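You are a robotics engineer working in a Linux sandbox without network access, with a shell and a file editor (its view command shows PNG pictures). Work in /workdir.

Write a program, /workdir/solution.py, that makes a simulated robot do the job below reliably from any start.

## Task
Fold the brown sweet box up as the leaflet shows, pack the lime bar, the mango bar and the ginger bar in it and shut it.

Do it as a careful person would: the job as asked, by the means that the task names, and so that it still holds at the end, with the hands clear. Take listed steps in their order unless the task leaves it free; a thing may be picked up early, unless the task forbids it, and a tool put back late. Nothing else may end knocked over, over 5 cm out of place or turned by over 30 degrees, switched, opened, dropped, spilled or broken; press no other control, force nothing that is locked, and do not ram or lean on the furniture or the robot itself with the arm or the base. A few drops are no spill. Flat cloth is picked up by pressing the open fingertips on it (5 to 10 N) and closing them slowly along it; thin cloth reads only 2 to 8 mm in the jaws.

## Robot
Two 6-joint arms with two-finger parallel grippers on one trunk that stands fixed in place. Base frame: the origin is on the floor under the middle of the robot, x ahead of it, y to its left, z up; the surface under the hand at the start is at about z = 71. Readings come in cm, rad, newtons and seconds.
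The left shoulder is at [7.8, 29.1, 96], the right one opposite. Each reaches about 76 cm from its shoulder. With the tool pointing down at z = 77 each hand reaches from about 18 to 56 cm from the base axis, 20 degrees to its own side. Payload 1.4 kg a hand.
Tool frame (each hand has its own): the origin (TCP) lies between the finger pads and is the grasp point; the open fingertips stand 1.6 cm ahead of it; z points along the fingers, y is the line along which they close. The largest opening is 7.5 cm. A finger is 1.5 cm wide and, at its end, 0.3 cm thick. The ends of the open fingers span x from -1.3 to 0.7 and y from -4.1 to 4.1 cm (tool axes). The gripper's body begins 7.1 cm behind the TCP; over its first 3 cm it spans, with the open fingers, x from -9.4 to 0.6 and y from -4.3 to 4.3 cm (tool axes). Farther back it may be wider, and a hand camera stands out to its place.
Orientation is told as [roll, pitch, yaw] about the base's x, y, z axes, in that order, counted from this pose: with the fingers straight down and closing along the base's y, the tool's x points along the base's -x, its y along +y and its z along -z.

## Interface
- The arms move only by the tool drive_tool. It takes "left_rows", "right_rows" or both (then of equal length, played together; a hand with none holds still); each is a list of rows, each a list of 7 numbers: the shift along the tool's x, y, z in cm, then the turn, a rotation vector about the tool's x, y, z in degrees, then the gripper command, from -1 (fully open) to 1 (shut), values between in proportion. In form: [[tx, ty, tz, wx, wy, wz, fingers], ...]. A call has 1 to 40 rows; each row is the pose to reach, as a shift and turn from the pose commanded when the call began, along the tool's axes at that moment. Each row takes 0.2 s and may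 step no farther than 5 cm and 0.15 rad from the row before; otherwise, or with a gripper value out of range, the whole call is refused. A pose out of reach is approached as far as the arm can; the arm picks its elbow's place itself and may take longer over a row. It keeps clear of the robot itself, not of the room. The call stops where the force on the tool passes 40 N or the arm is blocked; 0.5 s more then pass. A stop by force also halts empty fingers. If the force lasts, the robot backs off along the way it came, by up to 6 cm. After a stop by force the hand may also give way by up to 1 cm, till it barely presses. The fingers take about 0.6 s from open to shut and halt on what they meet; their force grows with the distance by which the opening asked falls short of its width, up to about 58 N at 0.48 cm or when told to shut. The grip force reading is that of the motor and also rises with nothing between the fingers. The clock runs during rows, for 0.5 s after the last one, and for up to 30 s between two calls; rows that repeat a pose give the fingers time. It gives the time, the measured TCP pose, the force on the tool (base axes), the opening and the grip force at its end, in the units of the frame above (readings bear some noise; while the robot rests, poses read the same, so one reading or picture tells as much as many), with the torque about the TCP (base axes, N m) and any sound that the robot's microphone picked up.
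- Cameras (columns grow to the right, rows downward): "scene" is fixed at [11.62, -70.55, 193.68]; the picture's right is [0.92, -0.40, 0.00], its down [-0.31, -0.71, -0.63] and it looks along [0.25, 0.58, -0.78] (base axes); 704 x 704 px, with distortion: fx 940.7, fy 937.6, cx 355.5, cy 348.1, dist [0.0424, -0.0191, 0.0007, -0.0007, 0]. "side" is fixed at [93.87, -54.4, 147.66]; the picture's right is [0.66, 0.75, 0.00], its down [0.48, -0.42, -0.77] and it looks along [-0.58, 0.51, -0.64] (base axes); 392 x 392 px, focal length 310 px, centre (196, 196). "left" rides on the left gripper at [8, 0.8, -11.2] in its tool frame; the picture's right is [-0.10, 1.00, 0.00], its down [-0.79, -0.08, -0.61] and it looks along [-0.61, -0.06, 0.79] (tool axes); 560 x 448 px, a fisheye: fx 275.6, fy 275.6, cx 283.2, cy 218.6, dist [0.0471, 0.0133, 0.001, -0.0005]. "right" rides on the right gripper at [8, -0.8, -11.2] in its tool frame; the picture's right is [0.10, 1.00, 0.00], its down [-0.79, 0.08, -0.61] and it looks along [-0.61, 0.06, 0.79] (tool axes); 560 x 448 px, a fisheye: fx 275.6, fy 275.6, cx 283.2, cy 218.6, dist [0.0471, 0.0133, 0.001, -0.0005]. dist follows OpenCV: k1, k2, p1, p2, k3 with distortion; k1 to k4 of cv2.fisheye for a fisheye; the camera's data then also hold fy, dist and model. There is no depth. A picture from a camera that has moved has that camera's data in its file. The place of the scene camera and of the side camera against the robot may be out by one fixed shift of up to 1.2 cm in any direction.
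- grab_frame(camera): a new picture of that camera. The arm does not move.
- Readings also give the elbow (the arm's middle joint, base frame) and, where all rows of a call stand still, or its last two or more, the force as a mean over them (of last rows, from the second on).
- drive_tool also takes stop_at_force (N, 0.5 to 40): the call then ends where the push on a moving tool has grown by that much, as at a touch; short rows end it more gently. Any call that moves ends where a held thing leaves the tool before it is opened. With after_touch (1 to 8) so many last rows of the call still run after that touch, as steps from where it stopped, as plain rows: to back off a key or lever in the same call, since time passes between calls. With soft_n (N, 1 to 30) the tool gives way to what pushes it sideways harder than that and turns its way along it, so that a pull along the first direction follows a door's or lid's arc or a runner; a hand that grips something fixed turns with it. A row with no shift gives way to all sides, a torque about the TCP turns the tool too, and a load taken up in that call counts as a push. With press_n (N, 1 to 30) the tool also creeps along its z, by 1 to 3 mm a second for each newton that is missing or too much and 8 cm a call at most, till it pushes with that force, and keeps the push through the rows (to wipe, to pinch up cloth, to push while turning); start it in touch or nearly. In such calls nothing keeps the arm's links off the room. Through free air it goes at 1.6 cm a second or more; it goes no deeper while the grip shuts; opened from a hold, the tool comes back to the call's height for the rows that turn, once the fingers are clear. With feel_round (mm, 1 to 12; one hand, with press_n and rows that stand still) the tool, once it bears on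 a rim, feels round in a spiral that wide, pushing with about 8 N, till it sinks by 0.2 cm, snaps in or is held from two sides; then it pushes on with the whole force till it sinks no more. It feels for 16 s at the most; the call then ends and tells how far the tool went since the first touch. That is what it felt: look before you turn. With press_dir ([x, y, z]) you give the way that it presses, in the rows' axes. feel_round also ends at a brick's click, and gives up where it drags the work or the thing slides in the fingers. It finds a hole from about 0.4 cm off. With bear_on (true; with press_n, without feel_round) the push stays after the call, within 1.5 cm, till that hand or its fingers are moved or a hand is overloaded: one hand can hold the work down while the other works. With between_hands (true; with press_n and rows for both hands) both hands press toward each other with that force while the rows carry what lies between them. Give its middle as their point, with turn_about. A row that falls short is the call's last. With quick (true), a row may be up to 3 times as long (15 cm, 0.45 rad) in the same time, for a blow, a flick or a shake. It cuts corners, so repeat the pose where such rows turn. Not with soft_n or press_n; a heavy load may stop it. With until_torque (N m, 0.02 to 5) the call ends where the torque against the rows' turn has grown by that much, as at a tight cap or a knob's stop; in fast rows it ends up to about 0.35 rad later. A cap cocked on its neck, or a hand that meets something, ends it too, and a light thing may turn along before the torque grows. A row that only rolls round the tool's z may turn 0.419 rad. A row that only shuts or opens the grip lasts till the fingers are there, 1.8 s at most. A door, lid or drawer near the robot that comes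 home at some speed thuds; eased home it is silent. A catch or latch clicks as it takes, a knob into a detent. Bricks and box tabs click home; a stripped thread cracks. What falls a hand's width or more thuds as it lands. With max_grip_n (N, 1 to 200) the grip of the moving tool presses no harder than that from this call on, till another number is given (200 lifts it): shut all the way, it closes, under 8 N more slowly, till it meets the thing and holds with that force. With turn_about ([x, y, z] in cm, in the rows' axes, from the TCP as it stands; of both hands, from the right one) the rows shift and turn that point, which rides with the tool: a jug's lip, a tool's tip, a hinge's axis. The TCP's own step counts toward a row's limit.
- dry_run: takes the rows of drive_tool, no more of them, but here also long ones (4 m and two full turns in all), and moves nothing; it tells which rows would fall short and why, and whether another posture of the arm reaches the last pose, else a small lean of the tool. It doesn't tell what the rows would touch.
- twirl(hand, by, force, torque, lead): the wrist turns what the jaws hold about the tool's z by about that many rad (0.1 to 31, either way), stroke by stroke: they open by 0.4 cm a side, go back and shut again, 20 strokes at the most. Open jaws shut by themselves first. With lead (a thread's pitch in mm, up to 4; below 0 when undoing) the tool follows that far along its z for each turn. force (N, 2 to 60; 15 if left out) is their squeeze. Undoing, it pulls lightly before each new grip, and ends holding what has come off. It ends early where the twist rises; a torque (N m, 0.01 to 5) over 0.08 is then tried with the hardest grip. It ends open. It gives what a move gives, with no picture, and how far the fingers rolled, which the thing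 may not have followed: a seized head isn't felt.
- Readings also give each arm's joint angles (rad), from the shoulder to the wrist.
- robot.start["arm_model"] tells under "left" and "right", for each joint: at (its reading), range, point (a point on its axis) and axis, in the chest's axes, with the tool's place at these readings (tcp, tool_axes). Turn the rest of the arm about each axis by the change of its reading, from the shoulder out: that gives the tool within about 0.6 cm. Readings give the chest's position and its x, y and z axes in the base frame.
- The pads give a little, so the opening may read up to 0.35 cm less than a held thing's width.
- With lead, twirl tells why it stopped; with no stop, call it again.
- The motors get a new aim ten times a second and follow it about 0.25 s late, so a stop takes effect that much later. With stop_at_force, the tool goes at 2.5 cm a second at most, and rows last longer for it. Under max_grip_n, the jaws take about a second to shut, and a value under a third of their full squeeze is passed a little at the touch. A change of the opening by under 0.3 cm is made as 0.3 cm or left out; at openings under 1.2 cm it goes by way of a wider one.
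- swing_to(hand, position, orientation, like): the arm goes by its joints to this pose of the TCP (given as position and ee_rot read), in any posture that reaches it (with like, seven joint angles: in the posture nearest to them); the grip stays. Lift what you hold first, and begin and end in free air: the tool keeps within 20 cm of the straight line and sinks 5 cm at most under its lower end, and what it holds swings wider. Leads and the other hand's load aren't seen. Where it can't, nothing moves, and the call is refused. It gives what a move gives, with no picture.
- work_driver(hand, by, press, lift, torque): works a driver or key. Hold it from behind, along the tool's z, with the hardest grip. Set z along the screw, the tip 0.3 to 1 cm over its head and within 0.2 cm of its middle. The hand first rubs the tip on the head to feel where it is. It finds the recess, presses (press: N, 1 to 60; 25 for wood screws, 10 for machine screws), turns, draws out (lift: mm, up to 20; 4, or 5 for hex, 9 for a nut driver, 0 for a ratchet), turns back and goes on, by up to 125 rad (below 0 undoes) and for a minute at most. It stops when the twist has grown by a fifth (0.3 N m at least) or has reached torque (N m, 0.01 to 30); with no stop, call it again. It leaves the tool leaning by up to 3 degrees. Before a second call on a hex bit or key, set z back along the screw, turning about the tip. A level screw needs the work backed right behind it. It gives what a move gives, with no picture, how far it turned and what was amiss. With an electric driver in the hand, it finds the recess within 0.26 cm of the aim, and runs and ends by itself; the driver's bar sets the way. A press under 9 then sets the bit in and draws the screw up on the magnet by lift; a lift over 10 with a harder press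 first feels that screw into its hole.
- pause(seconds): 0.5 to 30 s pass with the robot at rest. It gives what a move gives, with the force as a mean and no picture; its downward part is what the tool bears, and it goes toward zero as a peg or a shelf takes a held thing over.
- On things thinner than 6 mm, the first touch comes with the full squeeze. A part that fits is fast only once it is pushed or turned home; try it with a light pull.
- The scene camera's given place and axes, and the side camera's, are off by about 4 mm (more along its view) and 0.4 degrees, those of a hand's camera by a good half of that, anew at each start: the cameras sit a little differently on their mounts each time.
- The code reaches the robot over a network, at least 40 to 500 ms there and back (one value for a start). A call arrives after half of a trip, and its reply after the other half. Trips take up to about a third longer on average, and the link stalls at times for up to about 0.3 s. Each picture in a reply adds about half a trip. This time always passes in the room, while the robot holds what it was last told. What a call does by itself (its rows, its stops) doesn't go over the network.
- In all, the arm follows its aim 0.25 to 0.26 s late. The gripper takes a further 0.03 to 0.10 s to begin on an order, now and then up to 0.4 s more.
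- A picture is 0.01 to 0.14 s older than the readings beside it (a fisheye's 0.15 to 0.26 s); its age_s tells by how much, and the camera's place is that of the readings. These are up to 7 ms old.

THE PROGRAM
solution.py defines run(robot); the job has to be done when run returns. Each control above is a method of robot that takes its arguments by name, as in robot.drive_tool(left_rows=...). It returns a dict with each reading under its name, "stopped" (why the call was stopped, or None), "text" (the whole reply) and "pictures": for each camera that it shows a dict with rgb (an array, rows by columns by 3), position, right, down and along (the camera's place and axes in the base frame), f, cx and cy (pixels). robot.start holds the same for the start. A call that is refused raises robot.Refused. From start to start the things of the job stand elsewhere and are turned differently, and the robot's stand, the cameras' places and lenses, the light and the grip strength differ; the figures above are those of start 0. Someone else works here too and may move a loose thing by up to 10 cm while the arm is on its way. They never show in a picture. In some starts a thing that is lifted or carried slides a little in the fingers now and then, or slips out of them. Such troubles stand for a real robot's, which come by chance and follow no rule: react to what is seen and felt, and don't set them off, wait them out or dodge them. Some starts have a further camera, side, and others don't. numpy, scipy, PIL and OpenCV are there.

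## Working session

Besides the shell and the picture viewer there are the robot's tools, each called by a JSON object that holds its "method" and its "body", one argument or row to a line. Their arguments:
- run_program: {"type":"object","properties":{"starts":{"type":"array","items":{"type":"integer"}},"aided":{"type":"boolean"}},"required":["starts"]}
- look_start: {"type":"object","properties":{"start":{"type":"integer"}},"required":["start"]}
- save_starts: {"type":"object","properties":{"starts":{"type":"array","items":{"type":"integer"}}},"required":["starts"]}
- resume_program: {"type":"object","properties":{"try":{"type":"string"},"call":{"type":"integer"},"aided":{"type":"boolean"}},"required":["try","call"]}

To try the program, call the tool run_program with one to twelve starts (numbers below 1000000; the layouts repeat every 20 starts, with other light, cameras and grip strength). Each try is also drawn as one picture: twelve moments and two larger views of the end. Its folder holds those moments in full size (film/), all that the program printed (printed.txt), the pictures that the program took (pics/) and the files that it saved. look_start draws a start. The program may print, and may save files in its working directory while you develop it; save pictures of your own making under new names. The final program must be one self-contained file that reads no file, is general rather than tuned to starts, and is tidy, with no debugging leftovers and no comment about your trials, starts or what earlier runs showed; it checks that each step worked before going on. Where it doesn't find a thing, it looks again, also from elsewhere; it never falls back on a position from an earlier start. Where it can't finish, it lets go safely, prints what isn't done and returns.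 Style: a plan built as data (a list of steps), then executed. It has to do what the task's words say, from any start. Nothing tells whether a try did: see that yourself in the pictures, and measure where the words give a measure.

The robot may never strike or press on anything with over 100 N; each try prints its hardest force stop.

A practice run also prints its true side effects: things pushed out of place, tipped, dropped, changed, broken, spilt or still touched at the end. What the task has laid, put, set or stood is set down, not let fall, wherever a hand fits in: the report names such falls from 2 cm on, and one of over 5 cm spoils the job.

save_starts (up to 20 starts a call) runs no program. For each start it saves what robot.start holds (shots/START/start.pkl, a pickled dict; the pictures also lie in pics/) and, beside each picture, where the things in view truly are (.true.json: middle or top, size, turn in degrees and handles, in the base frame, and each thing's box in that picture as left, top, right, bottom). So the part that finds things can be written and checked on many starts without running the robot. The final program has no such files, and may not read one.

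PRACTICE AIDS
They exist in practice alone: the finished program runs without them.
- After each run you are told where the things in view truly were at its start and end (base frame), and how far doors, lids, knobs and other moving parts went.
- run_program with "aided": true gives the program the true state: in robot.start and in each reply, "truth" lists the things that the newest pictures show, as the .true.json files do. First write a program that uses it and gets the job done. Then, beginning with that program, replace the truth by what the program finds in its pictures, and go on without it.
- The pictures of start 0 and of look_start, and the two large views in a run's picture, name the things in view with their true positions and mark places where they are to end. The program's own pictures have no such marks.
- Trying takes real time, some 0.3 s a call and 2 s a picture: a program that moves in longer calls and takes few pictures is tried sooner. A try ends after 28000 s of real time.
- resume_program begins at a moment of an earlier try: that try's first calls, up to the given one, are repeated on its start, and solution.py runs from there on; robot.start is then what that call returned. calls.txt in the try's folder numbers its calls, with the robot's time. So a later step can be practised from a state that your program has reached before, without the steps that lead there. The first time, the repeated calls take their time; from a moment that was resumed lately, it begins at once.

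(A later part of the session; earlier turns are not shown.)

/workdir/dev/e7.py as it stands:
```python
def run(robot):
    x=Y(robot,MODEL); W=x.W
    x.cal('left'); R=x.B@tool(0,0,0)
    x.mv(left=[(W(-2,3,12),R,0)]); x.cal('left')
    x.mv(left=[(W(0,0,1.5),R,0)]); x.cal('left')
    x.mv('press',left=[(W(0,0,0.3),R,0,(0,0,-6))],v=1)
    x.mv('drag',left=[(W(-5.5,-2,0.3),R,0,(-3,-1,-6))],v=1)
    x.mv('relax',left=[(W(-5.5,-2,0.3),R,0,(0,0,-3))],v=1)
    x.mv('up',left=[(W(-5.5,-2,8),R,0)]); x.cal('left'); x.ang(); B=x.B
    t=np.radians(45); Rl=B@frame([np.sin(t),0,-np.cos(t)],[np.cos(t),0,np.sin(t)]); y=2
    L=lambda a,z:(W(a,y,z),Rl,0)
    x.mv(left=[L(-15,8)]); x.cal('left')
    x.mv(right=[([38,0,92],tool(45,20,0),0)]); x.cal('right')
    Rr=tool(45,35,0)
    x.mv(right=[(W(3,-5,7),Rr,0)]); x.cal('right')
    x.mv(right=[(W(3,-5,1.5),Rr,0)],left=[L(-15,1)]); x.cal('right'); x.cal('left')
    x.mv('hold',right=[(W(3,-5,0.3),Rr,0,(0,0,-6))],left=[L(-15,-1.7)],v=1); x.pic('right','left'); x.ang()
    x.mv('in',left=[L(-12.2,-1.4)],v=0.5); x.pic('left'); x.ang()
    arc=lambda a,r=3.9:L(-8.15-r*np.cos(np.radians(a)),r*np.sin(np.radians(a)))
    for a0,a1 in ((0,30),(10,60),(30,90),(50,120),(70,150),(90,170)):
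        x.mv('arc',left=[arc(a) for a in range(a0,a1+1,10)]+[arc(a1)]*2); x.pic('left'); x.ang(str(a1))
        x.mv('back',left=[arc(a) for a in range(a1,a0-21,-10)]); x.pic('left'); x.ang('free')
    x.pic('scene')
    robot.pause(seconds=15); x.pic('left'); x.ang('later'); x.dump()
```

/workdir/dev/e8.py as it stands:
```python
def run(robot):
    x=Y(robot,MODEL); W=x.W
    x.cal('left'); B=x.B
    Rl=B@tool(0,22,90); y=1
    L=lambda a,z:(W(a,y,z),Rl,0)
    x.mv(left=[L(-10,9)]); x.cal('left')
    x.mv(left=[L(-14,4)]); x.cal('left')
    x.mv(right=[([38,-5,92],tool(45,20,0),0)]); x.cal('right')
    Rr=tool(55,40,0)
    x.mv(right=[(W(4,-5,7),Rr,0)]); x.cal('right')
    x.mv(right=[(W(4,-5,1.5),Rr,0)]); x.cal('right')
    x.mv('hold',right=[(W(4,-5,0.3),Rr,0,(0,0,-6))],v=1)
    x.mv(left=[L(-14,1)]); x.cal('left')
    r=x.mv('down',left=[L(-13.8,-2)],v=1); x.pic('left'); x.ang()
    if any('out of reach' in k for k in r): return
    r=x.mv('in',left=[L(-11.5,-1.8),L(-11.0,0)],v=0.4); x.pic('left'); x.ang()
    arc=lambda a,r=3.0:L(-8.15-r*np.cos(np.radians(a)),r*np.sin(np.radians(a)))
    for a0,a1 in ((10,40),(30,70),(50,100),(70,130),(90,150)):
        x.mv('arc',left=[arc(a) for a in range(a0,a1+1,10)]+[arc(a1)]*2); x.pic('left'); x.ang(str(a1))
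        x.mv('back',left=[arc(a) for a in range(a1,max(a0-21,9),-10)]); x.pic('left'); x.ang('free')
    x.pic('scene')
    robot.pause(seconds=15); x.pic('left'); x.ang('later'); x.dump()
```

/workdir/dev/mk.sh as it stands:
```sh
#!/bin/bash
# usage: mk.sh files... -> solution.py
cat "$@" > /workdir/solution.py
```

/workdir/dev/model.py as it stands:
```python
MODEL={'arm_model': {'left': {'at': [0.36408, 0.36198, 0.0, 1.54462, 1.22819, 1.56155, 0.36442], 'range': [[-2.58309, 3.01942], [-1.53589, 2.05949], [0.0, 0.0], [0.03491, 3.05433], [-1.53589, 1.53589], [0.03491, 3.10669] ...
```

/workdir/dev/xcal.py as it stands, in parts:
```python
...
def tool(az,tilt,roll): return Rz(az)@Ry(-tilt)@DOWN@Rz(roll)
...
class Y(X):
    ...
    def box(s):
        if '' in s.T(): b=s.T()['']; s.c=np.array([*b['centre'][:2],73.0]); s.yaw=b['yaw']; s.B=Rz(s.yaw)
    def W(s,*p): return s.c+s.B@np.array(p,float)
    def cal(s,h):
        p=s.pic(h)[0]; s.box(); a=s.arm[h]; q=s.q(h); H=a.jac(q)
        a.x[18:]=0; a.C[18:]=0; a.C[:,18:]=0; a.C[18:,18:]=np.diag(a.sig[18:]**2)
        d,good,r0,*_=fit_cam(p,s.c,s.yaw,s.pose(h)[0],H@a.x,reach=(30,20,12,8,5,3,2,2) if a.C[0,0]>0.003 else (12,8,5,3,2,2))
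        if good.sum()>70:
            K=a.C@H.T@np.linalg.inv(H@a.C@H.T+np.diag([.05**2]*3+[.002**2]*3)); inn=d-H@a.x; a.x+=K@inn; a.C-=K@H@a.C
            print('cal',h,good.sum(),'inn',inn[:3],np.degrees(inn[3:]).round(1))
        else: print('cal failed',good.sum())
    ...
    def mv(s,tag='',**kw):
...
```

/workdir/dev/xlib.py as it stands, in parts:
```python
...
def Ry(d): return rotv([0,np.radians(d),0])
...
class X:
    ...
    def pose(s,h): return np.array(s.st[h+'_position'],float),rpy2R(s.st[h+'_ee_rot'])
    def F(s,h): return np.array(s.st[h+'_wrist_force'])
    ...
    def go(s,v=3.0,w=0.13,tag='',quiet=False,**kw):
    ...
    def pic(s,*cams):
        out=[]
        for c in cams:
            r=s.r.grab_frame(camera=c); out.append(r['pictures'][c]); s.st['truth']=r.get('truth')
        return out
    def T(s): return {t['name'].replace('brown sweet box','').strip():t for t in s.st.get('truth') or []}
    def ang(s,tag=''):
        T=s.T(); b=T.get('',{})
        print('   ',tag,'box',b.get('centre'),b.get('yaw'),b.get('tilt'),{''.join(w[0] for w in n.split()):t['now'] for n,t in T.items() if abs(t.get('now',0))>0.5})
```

View /workdir/v/a.png

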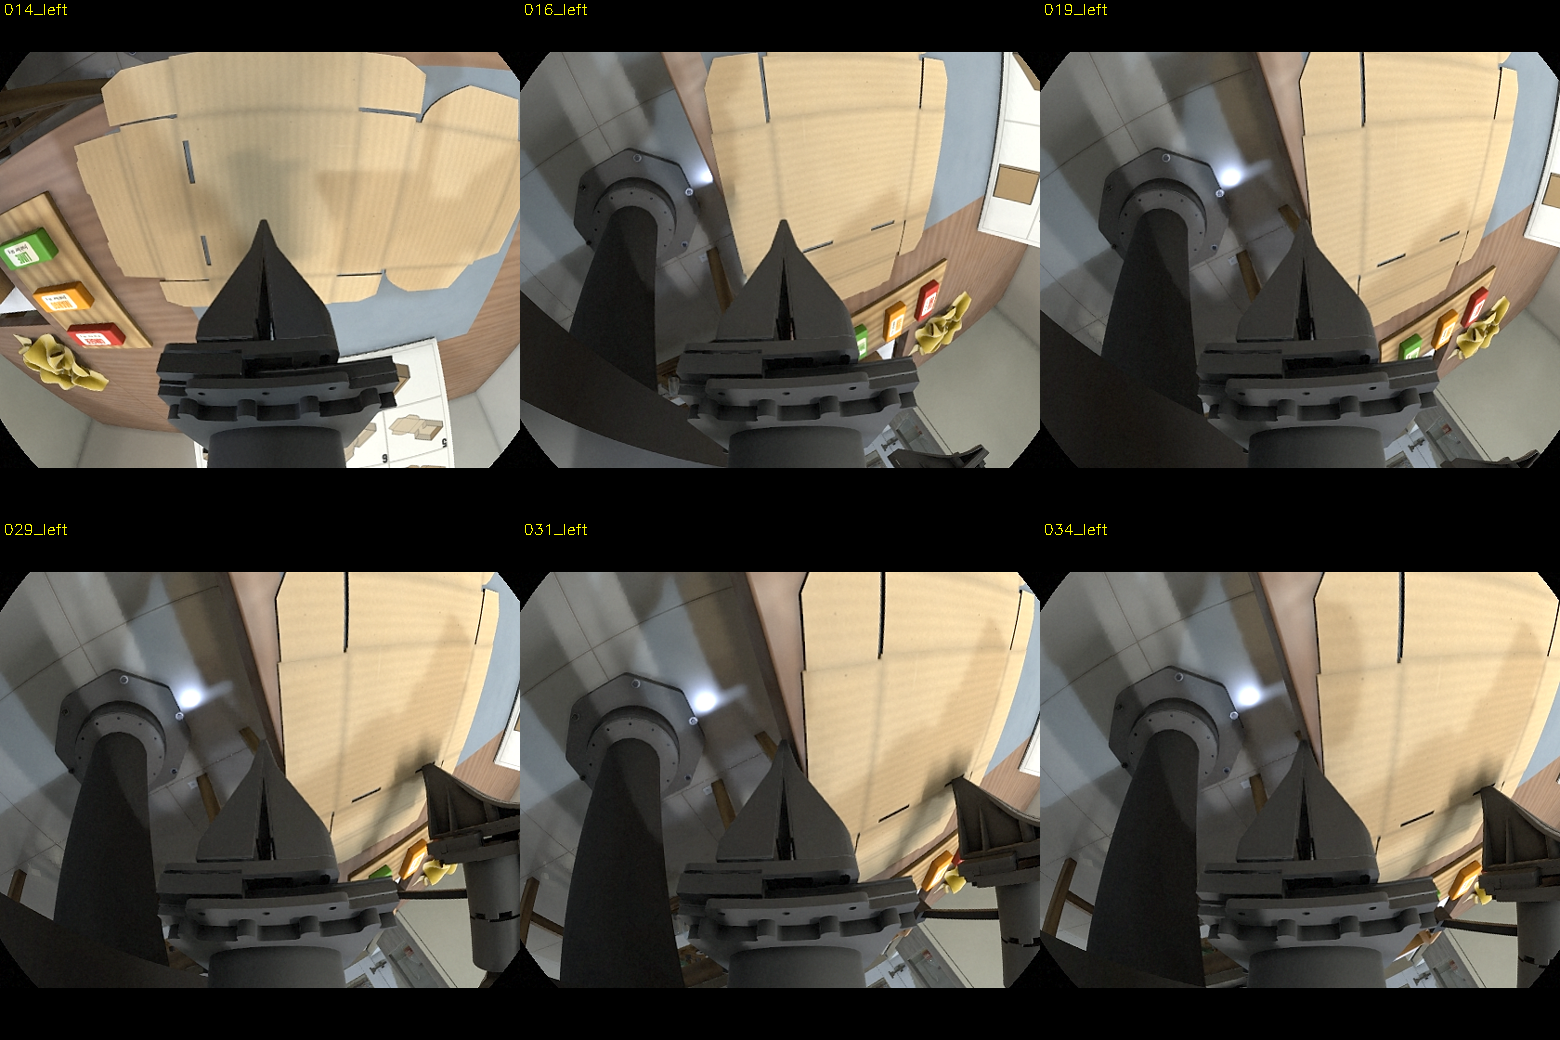

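```bash
cd /workdir
python3 - <<'E'
s=open('dev/e8.py').read()
s=s.replace("""    x.cal('left'); B=x.B
""","""    x.cal('left'); R=x.B@tool(0,0,0)
    x.mv(left=[(W(0,0,1.5),R,0)]); x.cal('left')
    x.mv('press',left=[(W(0,0,0.3),R,0,(0,0,-6))],v=1)
    x.mv('drag',left=[(W(-4,-1,0.3),R,0,(-3,-1,-6))],v=1)
    x.mv('relax',left=[(W(-4,-1,0.3),R,0,(0,0,-3))],v=1)
    x.mv('up',left=[(W(-4,-1,8),R,0)]); x.cal('left'); x.ang(); B=x.B
""").replace("tool(0,22,90); y=1","tool(0,18,90); y=0").replace("x.mv(left=[L(-10,9)]); x.cal('left')","x.mv(left=[(W(-6,0,9),B@tool(0,9,45),0)]); x.cal('left'); x.mv(left=[L(-10,9)]); x.cal('left')")
open('dev/e8.py','w').write(s)
E
dev/mk.sh dev/xlib.py dev/vis0.py dev/xcal.py dev/model.py dev/e8.py
```

```text
(no output)
```

{"method": "resume_program", "body": {
  "try": "012_start1",
  "call": 10,
  "aided": true
}}

```text
start 1: the program ran to its end; ended at 77 s after 50 calls; force stops 0; side effects: sweets is still touched; picture: runs/015_start1/film.png
truly, at the start (base frame, cm): brown sweet box middle [48.5, 18.4, 73.1], turned -6.0 degrees; lime bar middle [40.9, -11.4, 74.7], turned -91.0 degrees; brown sweet box inside top [48.5, 18.5, 73.3], turned -6.0 degrees; mango bar middle [48.9, -11.4, 74.7], turned -91.0 degrees; ginger bar middle [56.9, -11.5, 74.7], turned -91.0 degrees; brown sweet box left side middle [38.0, 19.6, 73.1], turned to -0.0 degrees (shut 90.0, open 0.0); brown sweet box left front ear middle [36.9, 9.9, 73.1], turned to -0.0 degrees (shut 90.0, open 0.0); brown sweet box left back ear middle [39.1, 29.0, 73.1], turned to 0.0 degrees (shut 90.0, open 0.0); sweets board middle [48.9, -11.4, 73.4], turned -91.0 degrees; brown sweet box front wall middle [47.4, 8.9, 73.1], turned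 to -0.0 degrees (shut 90.0, open 0.0); brown sweet box wall top middle [47.1, 6.2, 73.1], turned to -0.0 degrees (shut 90.0, open 0.0); brown sweet box back wall middle [49.5, 27.8, 73.1], turned to -0.0 degrees (shut 90.0, open 0.0); brown sweet box inner wall middle [46.8, 3.6, 73.1], turned to 0.0 degrees (shut 90.0, open 0.0); brown sweet box left lid wing middle [41.2, 38.2, 73.1], turned to 0.0 degrees (shut 90.0, open 0.0); brown sweet box right side middle [58.9, 17.2, 73.1], turned to -0.0 degrees (shut 90.0, open 0.0); brown sweet box lid middle [50.6, 36.8, 73.1], turned to 0.0 degrees (shut 90.0, open 0.0)
truly, at the end (base frame, cm): brown sweet box middle [40.9, 17.9, 73.2], turned -13.0 degrees; lime bar middle [40.9, -11.4, 74.7], turned -91.0 degrees; brown sweet box inside top [40.9, 18.1, 73.3], turned -13.0 degrees; mango bar middle [48.9, -11.4, 74.7], turned -91.0 degrees; ginger bar middle [56.9, -11.5, 74.7], turned -91.0 degrees; brown sweet box left side middle [30.6, 20.2, 73.2], turned to 1.1 degrees (shut 90.0, open 0.0); brown sweet box front wall middle [38.8, 8.6, 73.2], turned to 0.0 degrees (shut 90.0, open 0.0); brown sweet box wall top middle [38.2, 6.0, 73.2], turned to -0.0 degrees (shut 90.0, open 0.0); brown sweet box right front ear middle [49.0, 6.1, 73.2], turned to 0.0 degrees (shut 90.0, open 0.0); brown sweet box inner wall middle [37.6, 3.4, 73.2], turned to -0.0 degrees (shut 90.0, open 0.0); brown sweet box right side middle [51.1, 15.6, 73.2], turned to 0.0 degrees (shut 90.0, open 0.0); brown sweet box left back ear middle [32.7, 29.5, 73.2], turned to 0.0 degrees (shut 90.0, open 0.0); brown sweet box left front ear middle [28.5, 10.7, 73.2], turned to 0.0 degrees (shut 90.0, open 0.0); brown sweet box back wall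 middle [43.0, 27.2, 73.2], turned to -0.0 degrees (shut 90.0, open 0.0); brown sweet box right back ear middle [53.2, 24.9, 73.2], turned to 0.0 degrees (shut 90.0, open 0.0); brown sweet box left lid wing middle [35.7, 38.4, 73.2], turned to 0.0 degrees (shut 90.0, open 0.0)
truly, parts that move: brown sweet box left side turns from 90 (shut) to 0 (open) degrees: -0 at the start, -0 to 3.3 on the way, 1.1 at the end; brown sweet box left front ear turns from 90 (shut) to 0 (open) degrees: -0 at the start, -0 to -0 on the way, 0 at the end; brown sweet box left back ear turns from 90 (shut) to 0 (open) degrees: 0 at the start, 0 to 0 on the way, 0 at the end; brown sweet box front wall turns from 90 (shut) to 0 (open) degrees: -0 at the start, -0 to -0 on the way, 0 at the end; brown sweet box wall top turns from 90 (shut) to 0 (open) degrees: -0 at the start, -0 to -0 on the way, -0 at the end; brown sweet box back wall turns from 90 (shut) to 0 (open) degrees: -0 at the start, -0.1 to -0 on the way, -0 at the end; brown sweet box inner wall turns from 90 (shut) to 0 (open) degrees: 0 at the start, 0 to 0 on the way, -0 at the end; brown sweet box left lid wing turns from 90 (shut) to 0 (open) degrees: 0 at the start, 0 to 0 on the way, 0 at the end
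al left 175 inn [-0.01  0.81 -0.47] [-1.3 -0.1 -0.3]
 l tip [-13.68  -0.06   4.27] e [ 0.3  -0.06  0.22] F [0.5 1.3 1.5] gap 0.0 43.5  
cal left 183 inn [0.24 0.86 0.05] [-0.9 -0.1 -0.1]
 r tip [  2.13 -23.02  18.84] e [ 0.03 -0.15 -0.15] F [-0.3 -0.8  0.2] gap 0.0 38.6  
cal right 288 inn [ 0.22 -0.99 -0.87] [-2.1  3.7  0.3]
 r tip [ 4.37 -4.93  7.32] e [0.35 0.03 0.32] F [2.2 3.3 0.5] gap 0.0 39.1  
cal right 249 inn [ 0.04 -0.07  0.27] [-0.4  0.5  0.1]
 r tip [ 4.09 -4.93  1.85] e [0.04 0.02 0.36] F [-1.3 -3.8  1.8] gap 0.0 38.3  
cal right 211 inn [0.3  0.02 0.3 ] [0.1 0.2 0.5]
hold r tip [ 3.51 -5.82  0.19] e [1.31 2.5  3.96] F [-2.5 -4.5 10.2] gap 0.0 39.0  
 l tip [-13.59  -0.06   1.04] e [ 0.4  -0.07  0.04] F [1.8 0.2 1.9] gap 0.0 43.8  
cal left 153 inn [0.22 0.65 0.44] [-0.7 -0.2 -0. ]
down l tip [-13.61  -0.02  -1.9 ] e [ 0.19 -0.02  0.11] F [-0.6 -0.1  1.6] gap 0.0 43.4  
     box [40.7, 17.8, 73.1] -12.0 0 {}
in l tip [-12.02   0.34  -0.44] e [-0.88  0.37 -0.44] F [-0.4 -0.8 -2.5] gap 0.0 44.1  
     box [40.8, 17.9, 73.2] -12.0 0 {'ls': 3.3}
arc l tip [-10.34  -0.14   1.99] e [ 0.11 -0.13  0.09] F [ 0.2 -0.2 -0.6] gap 0.0 43.7  
    40 box [40.9, 17.9, 73.2] -13.0 0 {'ls': 1.1}
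back l tip [-10.85  -0.03   0.66] e [ 0.26 -0.02  0.16] F [-2.3  0.3  2. ] gap 0.0 43.6  
    free box [40.9, 17.9, 73.2] -13.0 0 {'ls': 1.1}
arc l tip [-8.99  0.02  2.86] e [0.19 0.03 0.06] F [-0.1 -0.7  0.6] gap 0.0 44.1  
    70 box [40.9, 17.9, 73.2] -13.0 0 {'ls': 1.1}
back l tip [-10.68  -0.1    0.7 ] e [ 0.42 -0.1   0.19] F [-0.1  0.1  1. ] gap 0.0 43.6  
    free box [40.9, 17.9, 73.2] -13.0 0 {'ls': 1.1}
arc l tip [-7.39 -0.1   3.27] e [ 0.22 -0.09  0.32] F [-1.5 -1.1  0.3] gap 0.0 43.3  
    100 box [40.9, 17.9, 73.2] -13.0 0 {'ls': 1.1}
back l tip [-10.48  -0.1    1.71] e [ 0.27 -0.1   0.22] F [0.5 0.6 1.8] gap 0.0 43.7  
    free box [40.9, 17.9, 73.2] -13.0 0 {'ls': 1.1}
arc l tip [-6.08 -0.11  2.43] e [ 0.14 -0.09  0.14] F [-0.1  0.3  0.8] gap 0.0 43.2  
    130 box [40.9, 17.9, 73.2] -13.0 0 {'ls': 1.1}
back l tip [-9.9   0.07  2.3 ] e [0.19 0.07 0.02] F [ 1.1 -0.5  1.7] gap 0.0 43.0  
    free box [40.9, 17.9, 73.2] -13.0 0 {'ls': 1.1}
arc l tip [-5.45  0.02  1.73] e [0.11 0.03 0.24] F [-0.6  0.3  0.7] gap 0.0 43.7  
    150 box [40.9, 17.9, 73.2] -13.0 0 {'ls': 1.1}
back l tip [-8.97  0.08  2.91] e [0.22 0.07 0.1 ] F [ 0.8  0.1 -0.9] gap 0.0 43.6  
    free box [40.9, 17.9, 73.2] -13.0 0 {'ls': 1.1}
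    later box [40.9, 17.9, 73.2] -13.0 0 {'ls': 1.1}
```

```bash
cd /workdir; cat runs/015_start1/calls.txt | sed -n 18,36p | tr '\n' ';'; python3 dev/sheet.py 015 left -i 6,7,8,9 -n 2 -s 600 -r 60
```

```text
18 18.1 s grab_frame;19 20.3 s drive_tool;20 20.4 s grab_frame;21 22.5 s drive_tool;22 22.6 s grab_frame;23 24.0 s drive_tool;24 24.1 s grab_frame;25 26.2 s drive_tool;26 26.3 s grab_frame;27 28.7 s drive_tool;28 28.8 s grab_frame;29 29.9 s drive_tool;30 30.1 s grab_frame;31 32.2 s drive_tool;32 33.0 s drive_tool;33 33.1 s grab_frame;34 34.4 s drive_tool;35 34.5 s grab_frame;36 37.4 s drive_tool;4
```

View /workdir/v/a.png

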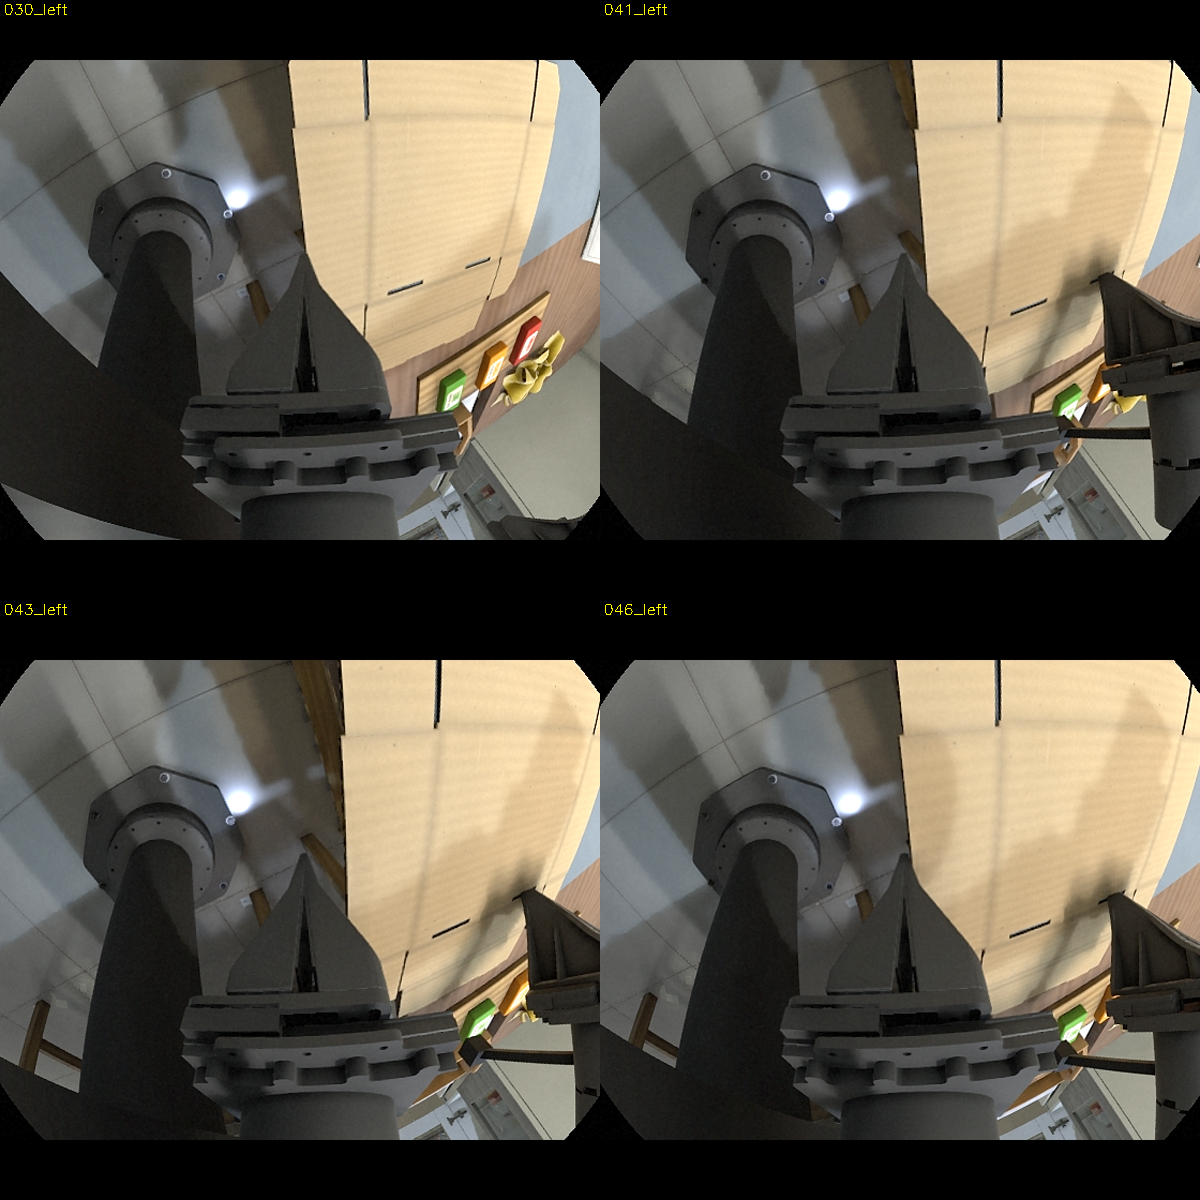

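```bash
cd /workdir; cat > dev/e9.py <<'E'
def run(robot):
    x=Y(robot,MODEL); W=x.W
    x.pic('left'); x.box(); B=x.B
    p,R=x.pose('left'); x.cmd['left']=(p,R)
    P=lambda a,z,t=0:(p+B@[a+13.6,0,z+1.9],B@Ry(-t)@B.T@R,1)
    def mv(*w,v=0.5):
        x.go(left=[P(*a) for a in w],v=v,quiet=True); q=B.T@(x.pose('left')[0]-p)+[-13.6,0,-1.9]
        x.pic('left'); print(w[-1],q,(B.T@x.F('left')).round(1),x.st['left_torque'],end=''); x.ang()
    mv((-13.6,-3)); mv((-11.5,-3)); mv((-10,-3)); mv((-9.5,-2)); mv((-9,-1)); mv((-8.5,0)); mv((-8,1)); mv((-7.5,1.5)); mv((-7,2)); mv((-10,2),(-13,1))
    mv((-11,0.6),(-7,1.5),(-6,2.2)); mv((-10,2.2),(-13,1))
    mv((-11,0.6),(-7,1.5),(-5,2.2),(-4,2)); mv((-10,2.2),(-13,1))
    mv((-11,0.6),(-7,1.5),(-5,2.8),(-4,1)); mv((-5,3),(-10,2.2),(-13,1))
    robot.pause(seconds=15); x.pic('left'); x.ang('later')
E
dev/mk.sh dev/xlib.py dev/vis0.py dev/xcal.py dev/model.py dev/e9.py
```

```text
(no output)
```

{"method": "resume_program", "body": {
  "try": "015_start1",
  "call": 35,
  "aided": true
}}

```text
start 1: the program ran to its end; ended at 96 s after 35 calls; force stops 0; side effects: sweets is still touched; picture: runs/016_start1/film.png
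truly, at the start (base frame, cm): brown sweet box middle [48.5, 18.4, 73.1], turned -6.0 degrees; lime bar middle [40.9, -11.4, 74.7], turned -91.0 degrees; brown sweet box inside top [48.5, 18.5, 73.3], turned -6.0 degrees; mango bar middle [48.9, -11.4, 74.7], turned -91.0 degrees; ginger bar middle [56.9, -11.5, 74.7], turned -91.0 degrees; brown sweet box left side middle [38.0, 19.6, 73.1], turned to -0.0 degrees (shut 90.0, open 0.0); brown sweet box left front ear middle [36.9, 9.9, 73.1], turned to -0.0 degrees (shut 90.0, open 0.0); brown sweet box left back ear middle [39.1, 29.0, 73.1], turned to 0.0 degrees (shut 90.0, open 0.0); sweets board middle [48.9, -11.4, 73.4], turned -91.0 degrees; brown sweet box front wall middle [47.4, 8.9, 73.1], turned to -0.0 degrees (shut 90.0, open 0.0); brown sweet box wall top middle [47.1, 6.2, 73.1], turned to -0.0 degrees (shut 90.0, open 0.0); brown sweet box back wall middle [49.5, 27.8, 73.1], turned to -0.0 degrees (shut 90.0, open 0.0); brown sweet box inner wall middle [46.8, 3.6, 73.1], turned to 0.0 degrees (shut 90.0, open 0.0); brown sweet box left lid wing middle [41.2, 38.2, 73.1], turned to 0.0 degrees (shut 90.0, open 0.0); brown sweet box right side middle [58.9, 17.2, 73.1], turned to -0.0 degrees (shut 90.0, open 0.0); brown sweet box lid middle [50.6, 36.8, 73.1], turned to 0.0 degrees (shut 90.0, open 0.0)
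truly, at the end (base frame, cm): brown sweet box middle [42.0, 17.9, 73.2], turned -14.0 degrees; lime bar middle [40.9, -11.4, 74.7], turned -91.0 degrees; brown sweet box inside top [42.0, 18.1, 73.3], turned -14.0 degrees; mango bar middle [48.9, -11.4, 74.7], turned -91.0 degrees; ginger bar middle [56.9, -11.5, 74.7], turned -91.0 degrees; brown sweet box front wall middle [39.6, 8.7, 73.2], turned to 0.7 degrees (shut 90.0, open 0.0); brown sweet box left side middle [31.8, 20.5, 73.2], turned to 0.7 degrees (shut 90.0, open 0.0); brown sweet box wall top middle [38.9, 6.1, 73.2], turned to -0.0 degrees (shut 90.0, open 0.0); brown sweet box right front ear middle [49.7, 5.9, 73.2], turned to 0.5 degrees (shut 90.0, open 0.0); brown sweet box inner wall middle [38.3, 3.5, 73.2], turned to -0.0 degrees (shut 90.0, open 0.0); brown sweet box right side middle [52.2, 15.3, 73.2], turned to 1.3 degrees (shut 90.0, open 0.0); brown sweet box left front ear middle [29.4, 11.1, 73.2], turned to -0.0 degrees (shut 90.0, open 0.0); brown sweet box left back ear middle [34.2, 29.7, 73.2], turned to 0.0 degrees (shut 90.0, open 0.0); brown sweet box back wall middle [44.4, 27.1, 73.2], turned to -0.0 degrees (shut 90.0, open 0.0); brown sweet box right back ear middle [54.5, 24.5, 73.2], turned to 0.0 degrees (shut 90.0, open 0.0); brown sweet box left lid wing middle [37.5, 38.5, 73.2], turned to 0.0 degrees (shut 90.0, open 0.0)
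truly, parts that move: brown sweet box left side turns from 90 (shut) to 0 (open) degrees: -0 at the start, -2.1 to 11.2 on the way, 0.7 at the end; brown sweet box left front ear turns from 90 (shut) to 0 (open) degrees: -0 at the start, -0 to -0 on the way, -0 at the end; brown sweet box left back ear turns from 90 (shut) to 0 (open) degrees: 0 at the start, 0 to 0 on the way, 0 at the end; brown sweet box front wall turns from 90 (shut) to 0 (open) degrees: -0 at the start, -0 to 0.8 on the way, 0.7 at the end; brown sweet box wall top turns from 90 (shut) to 0 (open) degrees: -0 at the start, -0 to -0 on the way, -0 at the end; brown sweet box back wall turns from 90 (shut) to 0 (open) degrees: -0 at the start, -0.7 to -0 on the way, -0 at the end; brown sweet box inner wall turns from 90 (shut) to 0 (open) degrees: 0 at the start, 0 to 0 on the way, -0 at the end; brown sweet box left lid wing turns from 90 (shut) to 0 (open) degrees: 0 at the start, 0 to 0 on the way, 0 at the end
(-13.6, -3) [-13.63  -0.01  -3.02] [-0.9 -0.1  1.1] [-0.01, 0.0, -0.02]     box [40.7, 17.8, 73.1] -12.0 0 {}
(-11.5, -3) [-11.95   0.19  -3.07] [-1.6 -0.6  0.5] [-0.03, -0.06, -0.01]     box [40.7, 17.8, 73.2] -12.0 0 {}
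(-10, -3) [-11.73   0.68  -3.5 ] [-5.4 -0.7  4.7] [-0.03, -0.08, -0.04]     box [40.9, 17.8, 73.2] -12.0 0 {'ls': -2.1, 'bw': -0.7}
(-9.5, -2) [-11.49   0.86  -2.97] [-4.   0.4 -2.2] [0.01, -0.08, -0.08]     box [41.1, 17.8, 73.2] -13.0 0 {'ls': 2.7}
(-9, -1) [-11.26   0.92  -2.12] [-1.8  0.4 -3.3] [0.07, 0.01, -0.02]     box [41.3, 17.8, 73.2] -13.0 0 {'ls': 5.8}
(-8.5, 0) [-11.11   1.12  -1.14] [-2.2  0.2 -2.3] [0.03, -0.01, -0.03]     box [41.4, 17.9, 73.2] -14.0 1 {'ls': 8.3, 'rs': 0.6}
(-8, 1) [-10.92   1.33  -0.4 ] [-3.  1. -5.] [0.07, -0.07, -0.03]     box [41.6, 18.0, 73.4] -14.0 1 {'ls': 9.9, 'rs': 1.2}
(-7.5, 1.5) [-10.76   1.45  -0.01] [-2.9  1.5 -2.4] [0.11, -0.02, 0.01]     box [41.7, 18.0, 73.4] -15.0 2 {'ls': 10.6, 'rs': 1.7}
(-7, 2) [-10.47   1.52   0.41] [-4.2  2.2 -4.7] [0.06, -0.02, -0.07]     box [42.0, 18.0, 73.6] -15.0 3 {'ls': 11.2, 'fw': 0.8, 'rs': 2.8}
(-13, 1) [-13.02   0.01   0.87] [0.9 0.1 0.3] [0.0, 0.03, 0.01]     box [42.0, 17.9, 73.2] -14.0 0 {'fw': 0.7, 'ls': 0.7, 'rs': 1.3}
(-6, 2.2) [-5.99  0.    2.03] [-0.6 -0.  -0.1] [0.02, -0.05, 0.01]     box [42.0, 17.9, 73.2] -14.0 0 {'ls': 0.7, 'fw': 0.7, 'rs': 1.3}
(-13, 1) [-12.95  -0.08   1.02] [ 0.8 -1.   2.4] [0.02, 0.06, 0.04]     box [42.0, 17.9, 73.2] -14.0 0 {'fw': 0.7, 'ls': 0.7, 'rs': 1.3}
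(-4, 2) [-3.96 -0.13  2.06] [-1.6  0.4 -0.1] [-0.01, -0.01, 0.01]     box [42.0, 17.9, 73.2] -14.0 0 {'fw': 0.7, 'ls': 0.7, 'rs': 1.3}
(-13, 1) [-13.07   0.01   0.96] [ 0.9  0.4 -1.1] [0.0, 0.03, -0.05]     box [42.0, 17.9, 73.2] -14.0 0 {'fw': 0.7, 'ls': 0.7, 'rs': 1.3}
(-4, 1) [-4.09 -0.02  1.03] [-1.6  0.1  1.6] [0.05, 0.02, 0.03]     box [42.0, 17.9, 73.2] -14.0 0 {'ls': 0.7, 'fw': 0.7, 'rs': 1.3}
(-13, 1) [-12.95  -0.04   0.97] [ 0.1 -0.2  0. ] [0.05, 0.04, 0.0]     box [42.0, 17.9, 73.2] -14.0 0 {'fw': 0.7, 'ls': 0.7, 'rs': 1.3}
    later box [42.0, 17.9, 73.2] -14.0 0 {'fw': 0.7, 'ls': 0.7, 'rs': 1.3}
```

```bash
cd /workdir
sed -n 10,20p runs/015_start1/calls.txt | tr '\n' ';'; cat > dev/e10.py <<'E'
def run(robot):
    x=Y(robot,MODEL); W=x.W
    x.cal('left'); B=x.B
    x.mv(left=[(W(-6,0,9),B@tool(0,9,45),7)]); x.cal('left')
    def P(t,g,up=0,N=0,cmd=None):
        a=np.radians(t); return (W(-7.5-g/2*np.cos(a),0,0.3+up-g/2*np.sin(a)),B@tool(0,t,90),g if cmd is None else cmd,(0,0,-N))
    def show(tag): x.pic('left'); x.ang(tag)
    x.mv(left=[P(20,7,7)]); x.cal('left')
    x.mv(left=[P(20,7,1.5)]); x.cal('left')
    for t0,g in ((20,5.05),(25,4.0),(20,2.6),(10,1.2)):
        x.mv('press',left=[P(t0,7,0,10)],v=1,max_grip_n=200)
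        x.mv('close',left=[P(t0,6,0,10),P(t0,g+0.3,0,10)]); show('')
        x.mv('shut',left=[P(t0,g,0,10,0)]*3,max_grip_n=7); show('')
        for t in (t0-15,t0-30,-25):
            x.mv('roll',left=[P(t,x.st['left_finger_gap'],0,10,0)],w=0.07); show(str(t))
        g=x.st['left_finger_gap']
        x.mv('rel',left=[P(0,g,0,5,g+0.5),P(10,7,0,5),P(20,7,0.5)],max_grip_n=200); show('free')
    robot.pause(seconds=15); show('later')
E
dev/mk.sh dev/xlib.py dev/vis0.py dev/xcal.py dev/model.py dev/e10.py
```

```text
10 10.4 s grab_frame;11 10.6 s grab_frame;12 11.9 s drive_tool;13 12.0 s grab_frame;14 13.3 s drive_tool;15 15.4 s drive_tool;16 16.8 s drive_tool;17 18.0 s drive_tool;18 18.1 s grab_frame;19 20.3 s drive_tool;20 20.4 s grab_frame;
```

{"method": "resume_program", "body": {
  "try": "015_start1",
  "call": 18,
  "aided": true
}}

```text
start 1: the program ran to its end; ended at 85 s after 61 calls; force stops 0; side effects: none; picture: runs/017_start1/film.png
truly, at the start (base frame, cm): brown sweet box middle [48.5, 18.4, 73.1], turned -6.0 degrees; lime bar middle [40.9, -11.4, 74.7], turned -91.0 degrees; brown sweet box inside top [48.5, 18.5, 73.3], turned -6.0 degrees; mango bar middle [48.9, -11.4, 74.7], turned -91.0 degrees; ginger bar middle [56.9, -11.5, 74.7], turned -91.0 degrees; brown sweet box left side middle [38.0, 19.6, 73.1], turned to -0.0 degrees (shut 90.0, open 0.0); brown sweet box left front ear middle [36.9, 9.9, 73.1], turned to -0.0 degrees (shut 90.0, open 0.0); brown sweet box left back ear middle [39.1, 29.0, 73.1], turned to 0.0 degrees (shut 90.0, open 0.0); sweets board middle [48.9, -11.4, 73.4], turned -91.0 degrees; brown sweet box front wall middle [47.4, 8.9, 73.1], turned to -0.0 degrees (shut 90.0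, open 0.0); brown sweet box wall top middle [47.1, 6.2, 73.1], turned to -0.0 degrees (shut 90.0, open 0.0); brown sweet box back wall middle [49.5, 27.8, 73.1], turned to -0.0 degrees (shut 90.0, open 0.0); brown sweet box inner wall middle [46.8, 3.6, 73.1], turned to 0.0 degrees (shut 90.0, open 0.0); brown sweet box left lid wing middle [41.2, 38.2, 73.1], turned to 0.0 degrees (shut 90.0, open 0.0); brown sweet box right side middle [58.9, 17.2, 73.1], turned to -0.0 degrees (shut 90.0, open 0.0); brown sweet box lid middle [50.6, 36.8, 73.1], turned to 0.0 degrees (shut 90.0, open 0.0)
truly, at the end (base frame, cm): brown sweet box middle [44.3, 18.3, 73.2], turned -2.0 degrees; lime bar middle [40.9, -11.4, 74.7], turned -91.0 degrees; brown sweet box inside top [44.3, 18.4, 73.3], turned -2.0 degrees; mango bar middle [48.9, -11.4, 74.7], turned -91.0 degrees; ginger bar middle [56.9, -11.5, 74.7], turned -91.0 degrees; brown sweet box left side middle [33.8, 18.6, 73.3], turned to 4.0 degrees (shut 90.0, open 0.0); brown sweet box left back ear middle [34.1, 28.0, 73.3], turned to 0.2 degrees (shut 90.0, open 0.0); brown sweet box left front ear middle [33.5, 8.8, 73.3], turned to 0.1 degrees (shut 90.0, open 0.0); brown sweet box back wall middle [44.6, 27.8, 73.2], turned to -0.0 degrees (shut 90.0, open 0.0); brown sweet box left lid wing middle [35.4, 37.4, 73.2], turned to 0.7 degrees (shut 90.0, open 0.0); brown sweet box front wall middle [44.0, 8.7, 73.2], turned to 0.3 degrees (shut 90.0, open 0.0); brown sweet box wall top middle [43.9, 6.1, 73.2], turned to -0.0 degrees (shut 90.0, open 0.0); brown sweet box lid middle [44.8, 36.8, 73.1], turned to 0.0 degrees (shut 90.0, open 0.0); brown sweet box inner wall middle [43.9, 3.4, 73.2], turned to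 -0.0 degrees (shut 90.0, open 0.0); sweets board middle [48.9, -11.4, 73.4], turned -91.0 degrees; brown sweet box right side middle [54.8, 18.0, 73.2], turned to 0.0 degrees (shut 90.0, open 0.0)
truly, parts that move: brown sweet box left side turns from 90 (shut) to 0 (open) degrees: -0 at the start, -0 to 12.2 on the way, 4 at the end; brown sweet box left front ear turns from 90 (shut) to 0 (open) degrees: -0 at the start, -0 to 0.1 on the way, 0.1 at the end; brown sweet box left back ear turns from 90 (shut) to 0 (open) degrees: 0 at the start, 0 to 0.2 on the way, 0.2 at the end; brown sweet box front wall turns from 90 (shut) to 0 (open) degrees: -0 at the start, -0 to 0.4 on the way, 0.3 at the end; brown sweet box wall top turns from 90 (shut) to 0 (open) degrees: -0 at the start, -0 to -0 on the way, -0 at the end; brown sweet box back wall turns from 90 (shut) to 0 (open) degrees: -0 at the start, -0 to 0.5 on the way, -0 at the end; brown sweet box inner wall turns from 90 (shut) to 0 (open) degrees: 0 at the start, 0 to 0 on the way, -0 at the end; brown sweet box left lid wing turns from 90 (shut) to 0 (open) degrees: 0 at the start, 0 to 0.7 on the way, 0.7 at the end
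.0 1 {'ls': 1.3}
roll l tip [-9.74  0.07 -0.1 ] e [ 1.77 -0.11  1.25] F [-1.8  0.1  5.9] gap 2.37 6.6  
    10 box [42.5, 19.2, 73.4] -2.0 2 {'ls': 1.6}
roll l tip [-9.41  0.22  0.03] e [0.57 0.55 0.88] F [1.8 0.1 3.9] gap 0.88 0.0  
    -5 box [41.8, 18.9, 73.3] -4.0 1 {'ls': 1.4}
roll l tip [-8.4  -0.11 -0.27] e [-1.42  0.71  1.28] F [-4.4  1.3  5.2] gap 0.0 43.7  
    -25 box [42.7, 18.5, 73.3] -1.0 1 {'ls': 1.3}
rel l tip [-10.62  -0.11  -0.21] e [ 0.17 -0.12  0.19] F [ 3.  -0.7 -2. ] gap 7.03 0.0  
    free box [43.5, 18.8, 73.2] 0.0 0 {'ls': 3.9}
press l tip [-11.68  -0.26  -1.08] e [ 2.47 -0.78  1.46] F [-3.7 -0.5 12. ] gap 7.06 0.4  
close l tip [-9.83 -0.12 -0.42] e [ 2.59 -0.64  1.62] F [-2.6 -1.7 11.3] gap 2.88 0.6  
     box [43.2, 18.7, 73.4] -1.0 2 {'ls': 1.8}
shut l tip [-9.35 -0.14 -0.25] e [ 2.92 -0.68  1.77] F [-3.3 -1.4 10.6] gap 1.76 7.7  
     box [43.2, 18.7, 73.4] -1.0 2 {'ls': 1.8}
roll l tip [-9.35  0.13 -0.03] e [1.46 0.12 1.09] F [-3.9  1.1  8.5] gap 1.72 4.9  
    5 box [43.2, 18.7, 73.4] -1.0 2 {'ls': 1.8}
roll l tip [-8.93 -0.1  -0.05] e [0.13 0.37 0.85] F [-1.1  0.7  2.5] gap 0.0 33.4  
    -10 box [42.8, 18.5, 73.4] -1.0 1 {'ls': 1.4}
roll l tip [-8.29 -0.17 -0.31] e [-1.67  0.67  1.42] F [-5.1  1.2  4.8] gap 0.0 33.1  
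    -25 box [43.5, 18.2, 73.4] 1.0 1 {'ls': 1.4}
rel l tip [-10.63  -0.    -0.31] e [ 0.17 -0.02  0.1 ] F [ 1.2  0.9 -0.2] gap 7.03 0.0  
    free box [44.0, 18.7, 73.2] 0.0 0 {'ls': 4.0}
press l tip [-11.53  -0.26  -0.49] e [ 2.09 -0.45  1.11] F [-0.9  0.1  8. ] gap 7.03 0.2  
close l tip [-9.33 -0.16 -0.04] e [ 1.82 -0.32  1.28] F [-2.3 -0.4 10. ] gap 1.51 0.5  
     box [43.4, 18.2, 73.4] -2.0 2 {'ls': 1.8, 'llw': 0.6}
shut l tip [-9.25 -0.17 -0.05] e [ 1.77 -0.32  1.25] F [-1.6 -0.3  8.6] gap 1.34 7.9  
     box [43.4, 18.2, 73.4] -2.0 2 {'ls': 1.8, 'llw': 0.6}
roll l tip [-8.97 -0.11 -0.02] e [0.51 0.23 0.89] F [-0.2  0.2  4.8] gap 0.0 11.6  
    -5 box [43.0, 18.1, 73.4] -2.0 2 {'ls': 1.6, 'llw': 0.6}
roll l tip [-8.96 -0.05 -0.25] e [-1.79  0.72  1.16] F [-5.6  1.4  5.3] gap 0.0 11.2  
    -20 box [43.1, 18.0, 73.4] -2.0 2 {'ls': 1.6, 'llw': 0.6}
roll l tip [-8.46 -0.19 -0.3 ] e [-1.84  0.64  1.42] F [-4.5  2.   4.2] gap 0.0 11.2  
    -25 box [43.6, 17.9, 73.4] -1.0 2 {'ls': 1.6, 'llw': 0.6}
rel l tip [-10.57   0.1   -0.27] e [0.23 0.08 0.14] F [ 1.  -1.7 -1.3] gap 7.01 0.1  
    free box [44.3, 18.3, 73.2] -2.0 0 {'ls': 4.0, 'llw': 0.7}
    later box [44.3, 18.3, 73.2] -2.0 0 {'ls': 4.0, 'llw': 0.7}
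```

```bash
cd /workdir; head -24 runs/017_start1/printed.txt | cut -c1-200; python3 dev/sheet.py 017 left -i 3,4,5,6,7,8 -n 3 -s 500
```

```text
cal left 236 inn [ 0.15  0.71 -0.11] [0.6 4.3 1.7]
 l tip [-5.94 -0.08  9.2 ] e [ 0.05 -0.08  0.18] F [2.2 0.5 0.1] gap 7.01 0.0  
cal left 227 inn [-0.3   0.69 -0.53] [-0.2  0.4  0. ]
 l tip [-10.65  -0.11   6.3 ] e [ 0.13 -0.11  0.18] F [1.6 1.2 1.5] gap 7.01 0.0  
cal left 203 inn [ 0.05  0.83 -0.35] [-1.   0.2 -0.1]
 l tip [-10.46  -0.34   0.96] e [ 0.28 -0.32  0.31] F [-0.6  1.7  1.9] gap 7.01 0.1  
cal left 172 inn [0.23 0.39 0.49] [-0.7 -0.2 -0.2]
press l tip [-12.43  -0.21  -1.04] e [ 1.77 -0.72  1.46] F [-5.4 -3.4 14.1] gap 7.01 0.0  
close l tip [-11.48  -0.13  -0.79] e [ 2.02 -0.64  1.53] F [-5.8 -2.2 13.9] gap 5.38 0.2  
     box [40.9, 17.8, 73.2] -12.0 0 {}
shut l tip [-10.72  -0.19  -0.59] e [ 2.59 -0.72  1.71] F [-4.  -1.2 15.6] gap 3.59 0.8  
     box [40.8, 17.9, 73.2] -12.0 0 {}
roll l tip [-10.4    0.15   0.22] e [1.25 0.16 1.31] F [-3.7  1.2 11.4] gap 3.19 10.3  
    5 box [40.9, 17.9, 73.1] -12.0 0 {'ls': 12.2}
roll l tip [-10.13  -0.07   0.16] e [-0.34  0.44  0.83] F [-2.3  2.   4.2] gap 1.85 0.1  
    -10 box [41.0, 17.6, 73.3] -12.0 1 {'ls': 1.4}
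roll l tip [-8.16 -0.41 -0.21] e [-0.8   0.39  1.15] F [-3.2  1.2  4.3] gap 0.0 0.1  
    -25 box [42.3, 18.3, 73.3] -2.0 1 {'ls': 1.1}
rel l tip [-10.79  -0.05  -0.11] e [ 0.   -0.06  0.27] F [ 1.4 -0.2 -1.1] gap 6.97 0.1  
    free box [42.6, 19.2, 73.2] -2.0 0 {'ls': 4.0}
press l tip [-11.87  -0.24  -1.44] e [ 2.35 -0.88  1.62] F [-2.3 -0.7 12.2] gap 6.97 0.8  
close l tip [-10.6   -0.13  -0.92] e [ 2.55 -0.8   1.72] F [-4.8 -1.8 11.7] gap 4.33 0.6  
     box [42.5, 19.2, 73.3] -2.0 1 {'ls': 1.3}
shut l tip [-9.73 -0.2  -0.54] e [ 3.23 -0.88  2.06] F [ 0.3 -0.5  9.9] gap 2.31 12.2  
6
```

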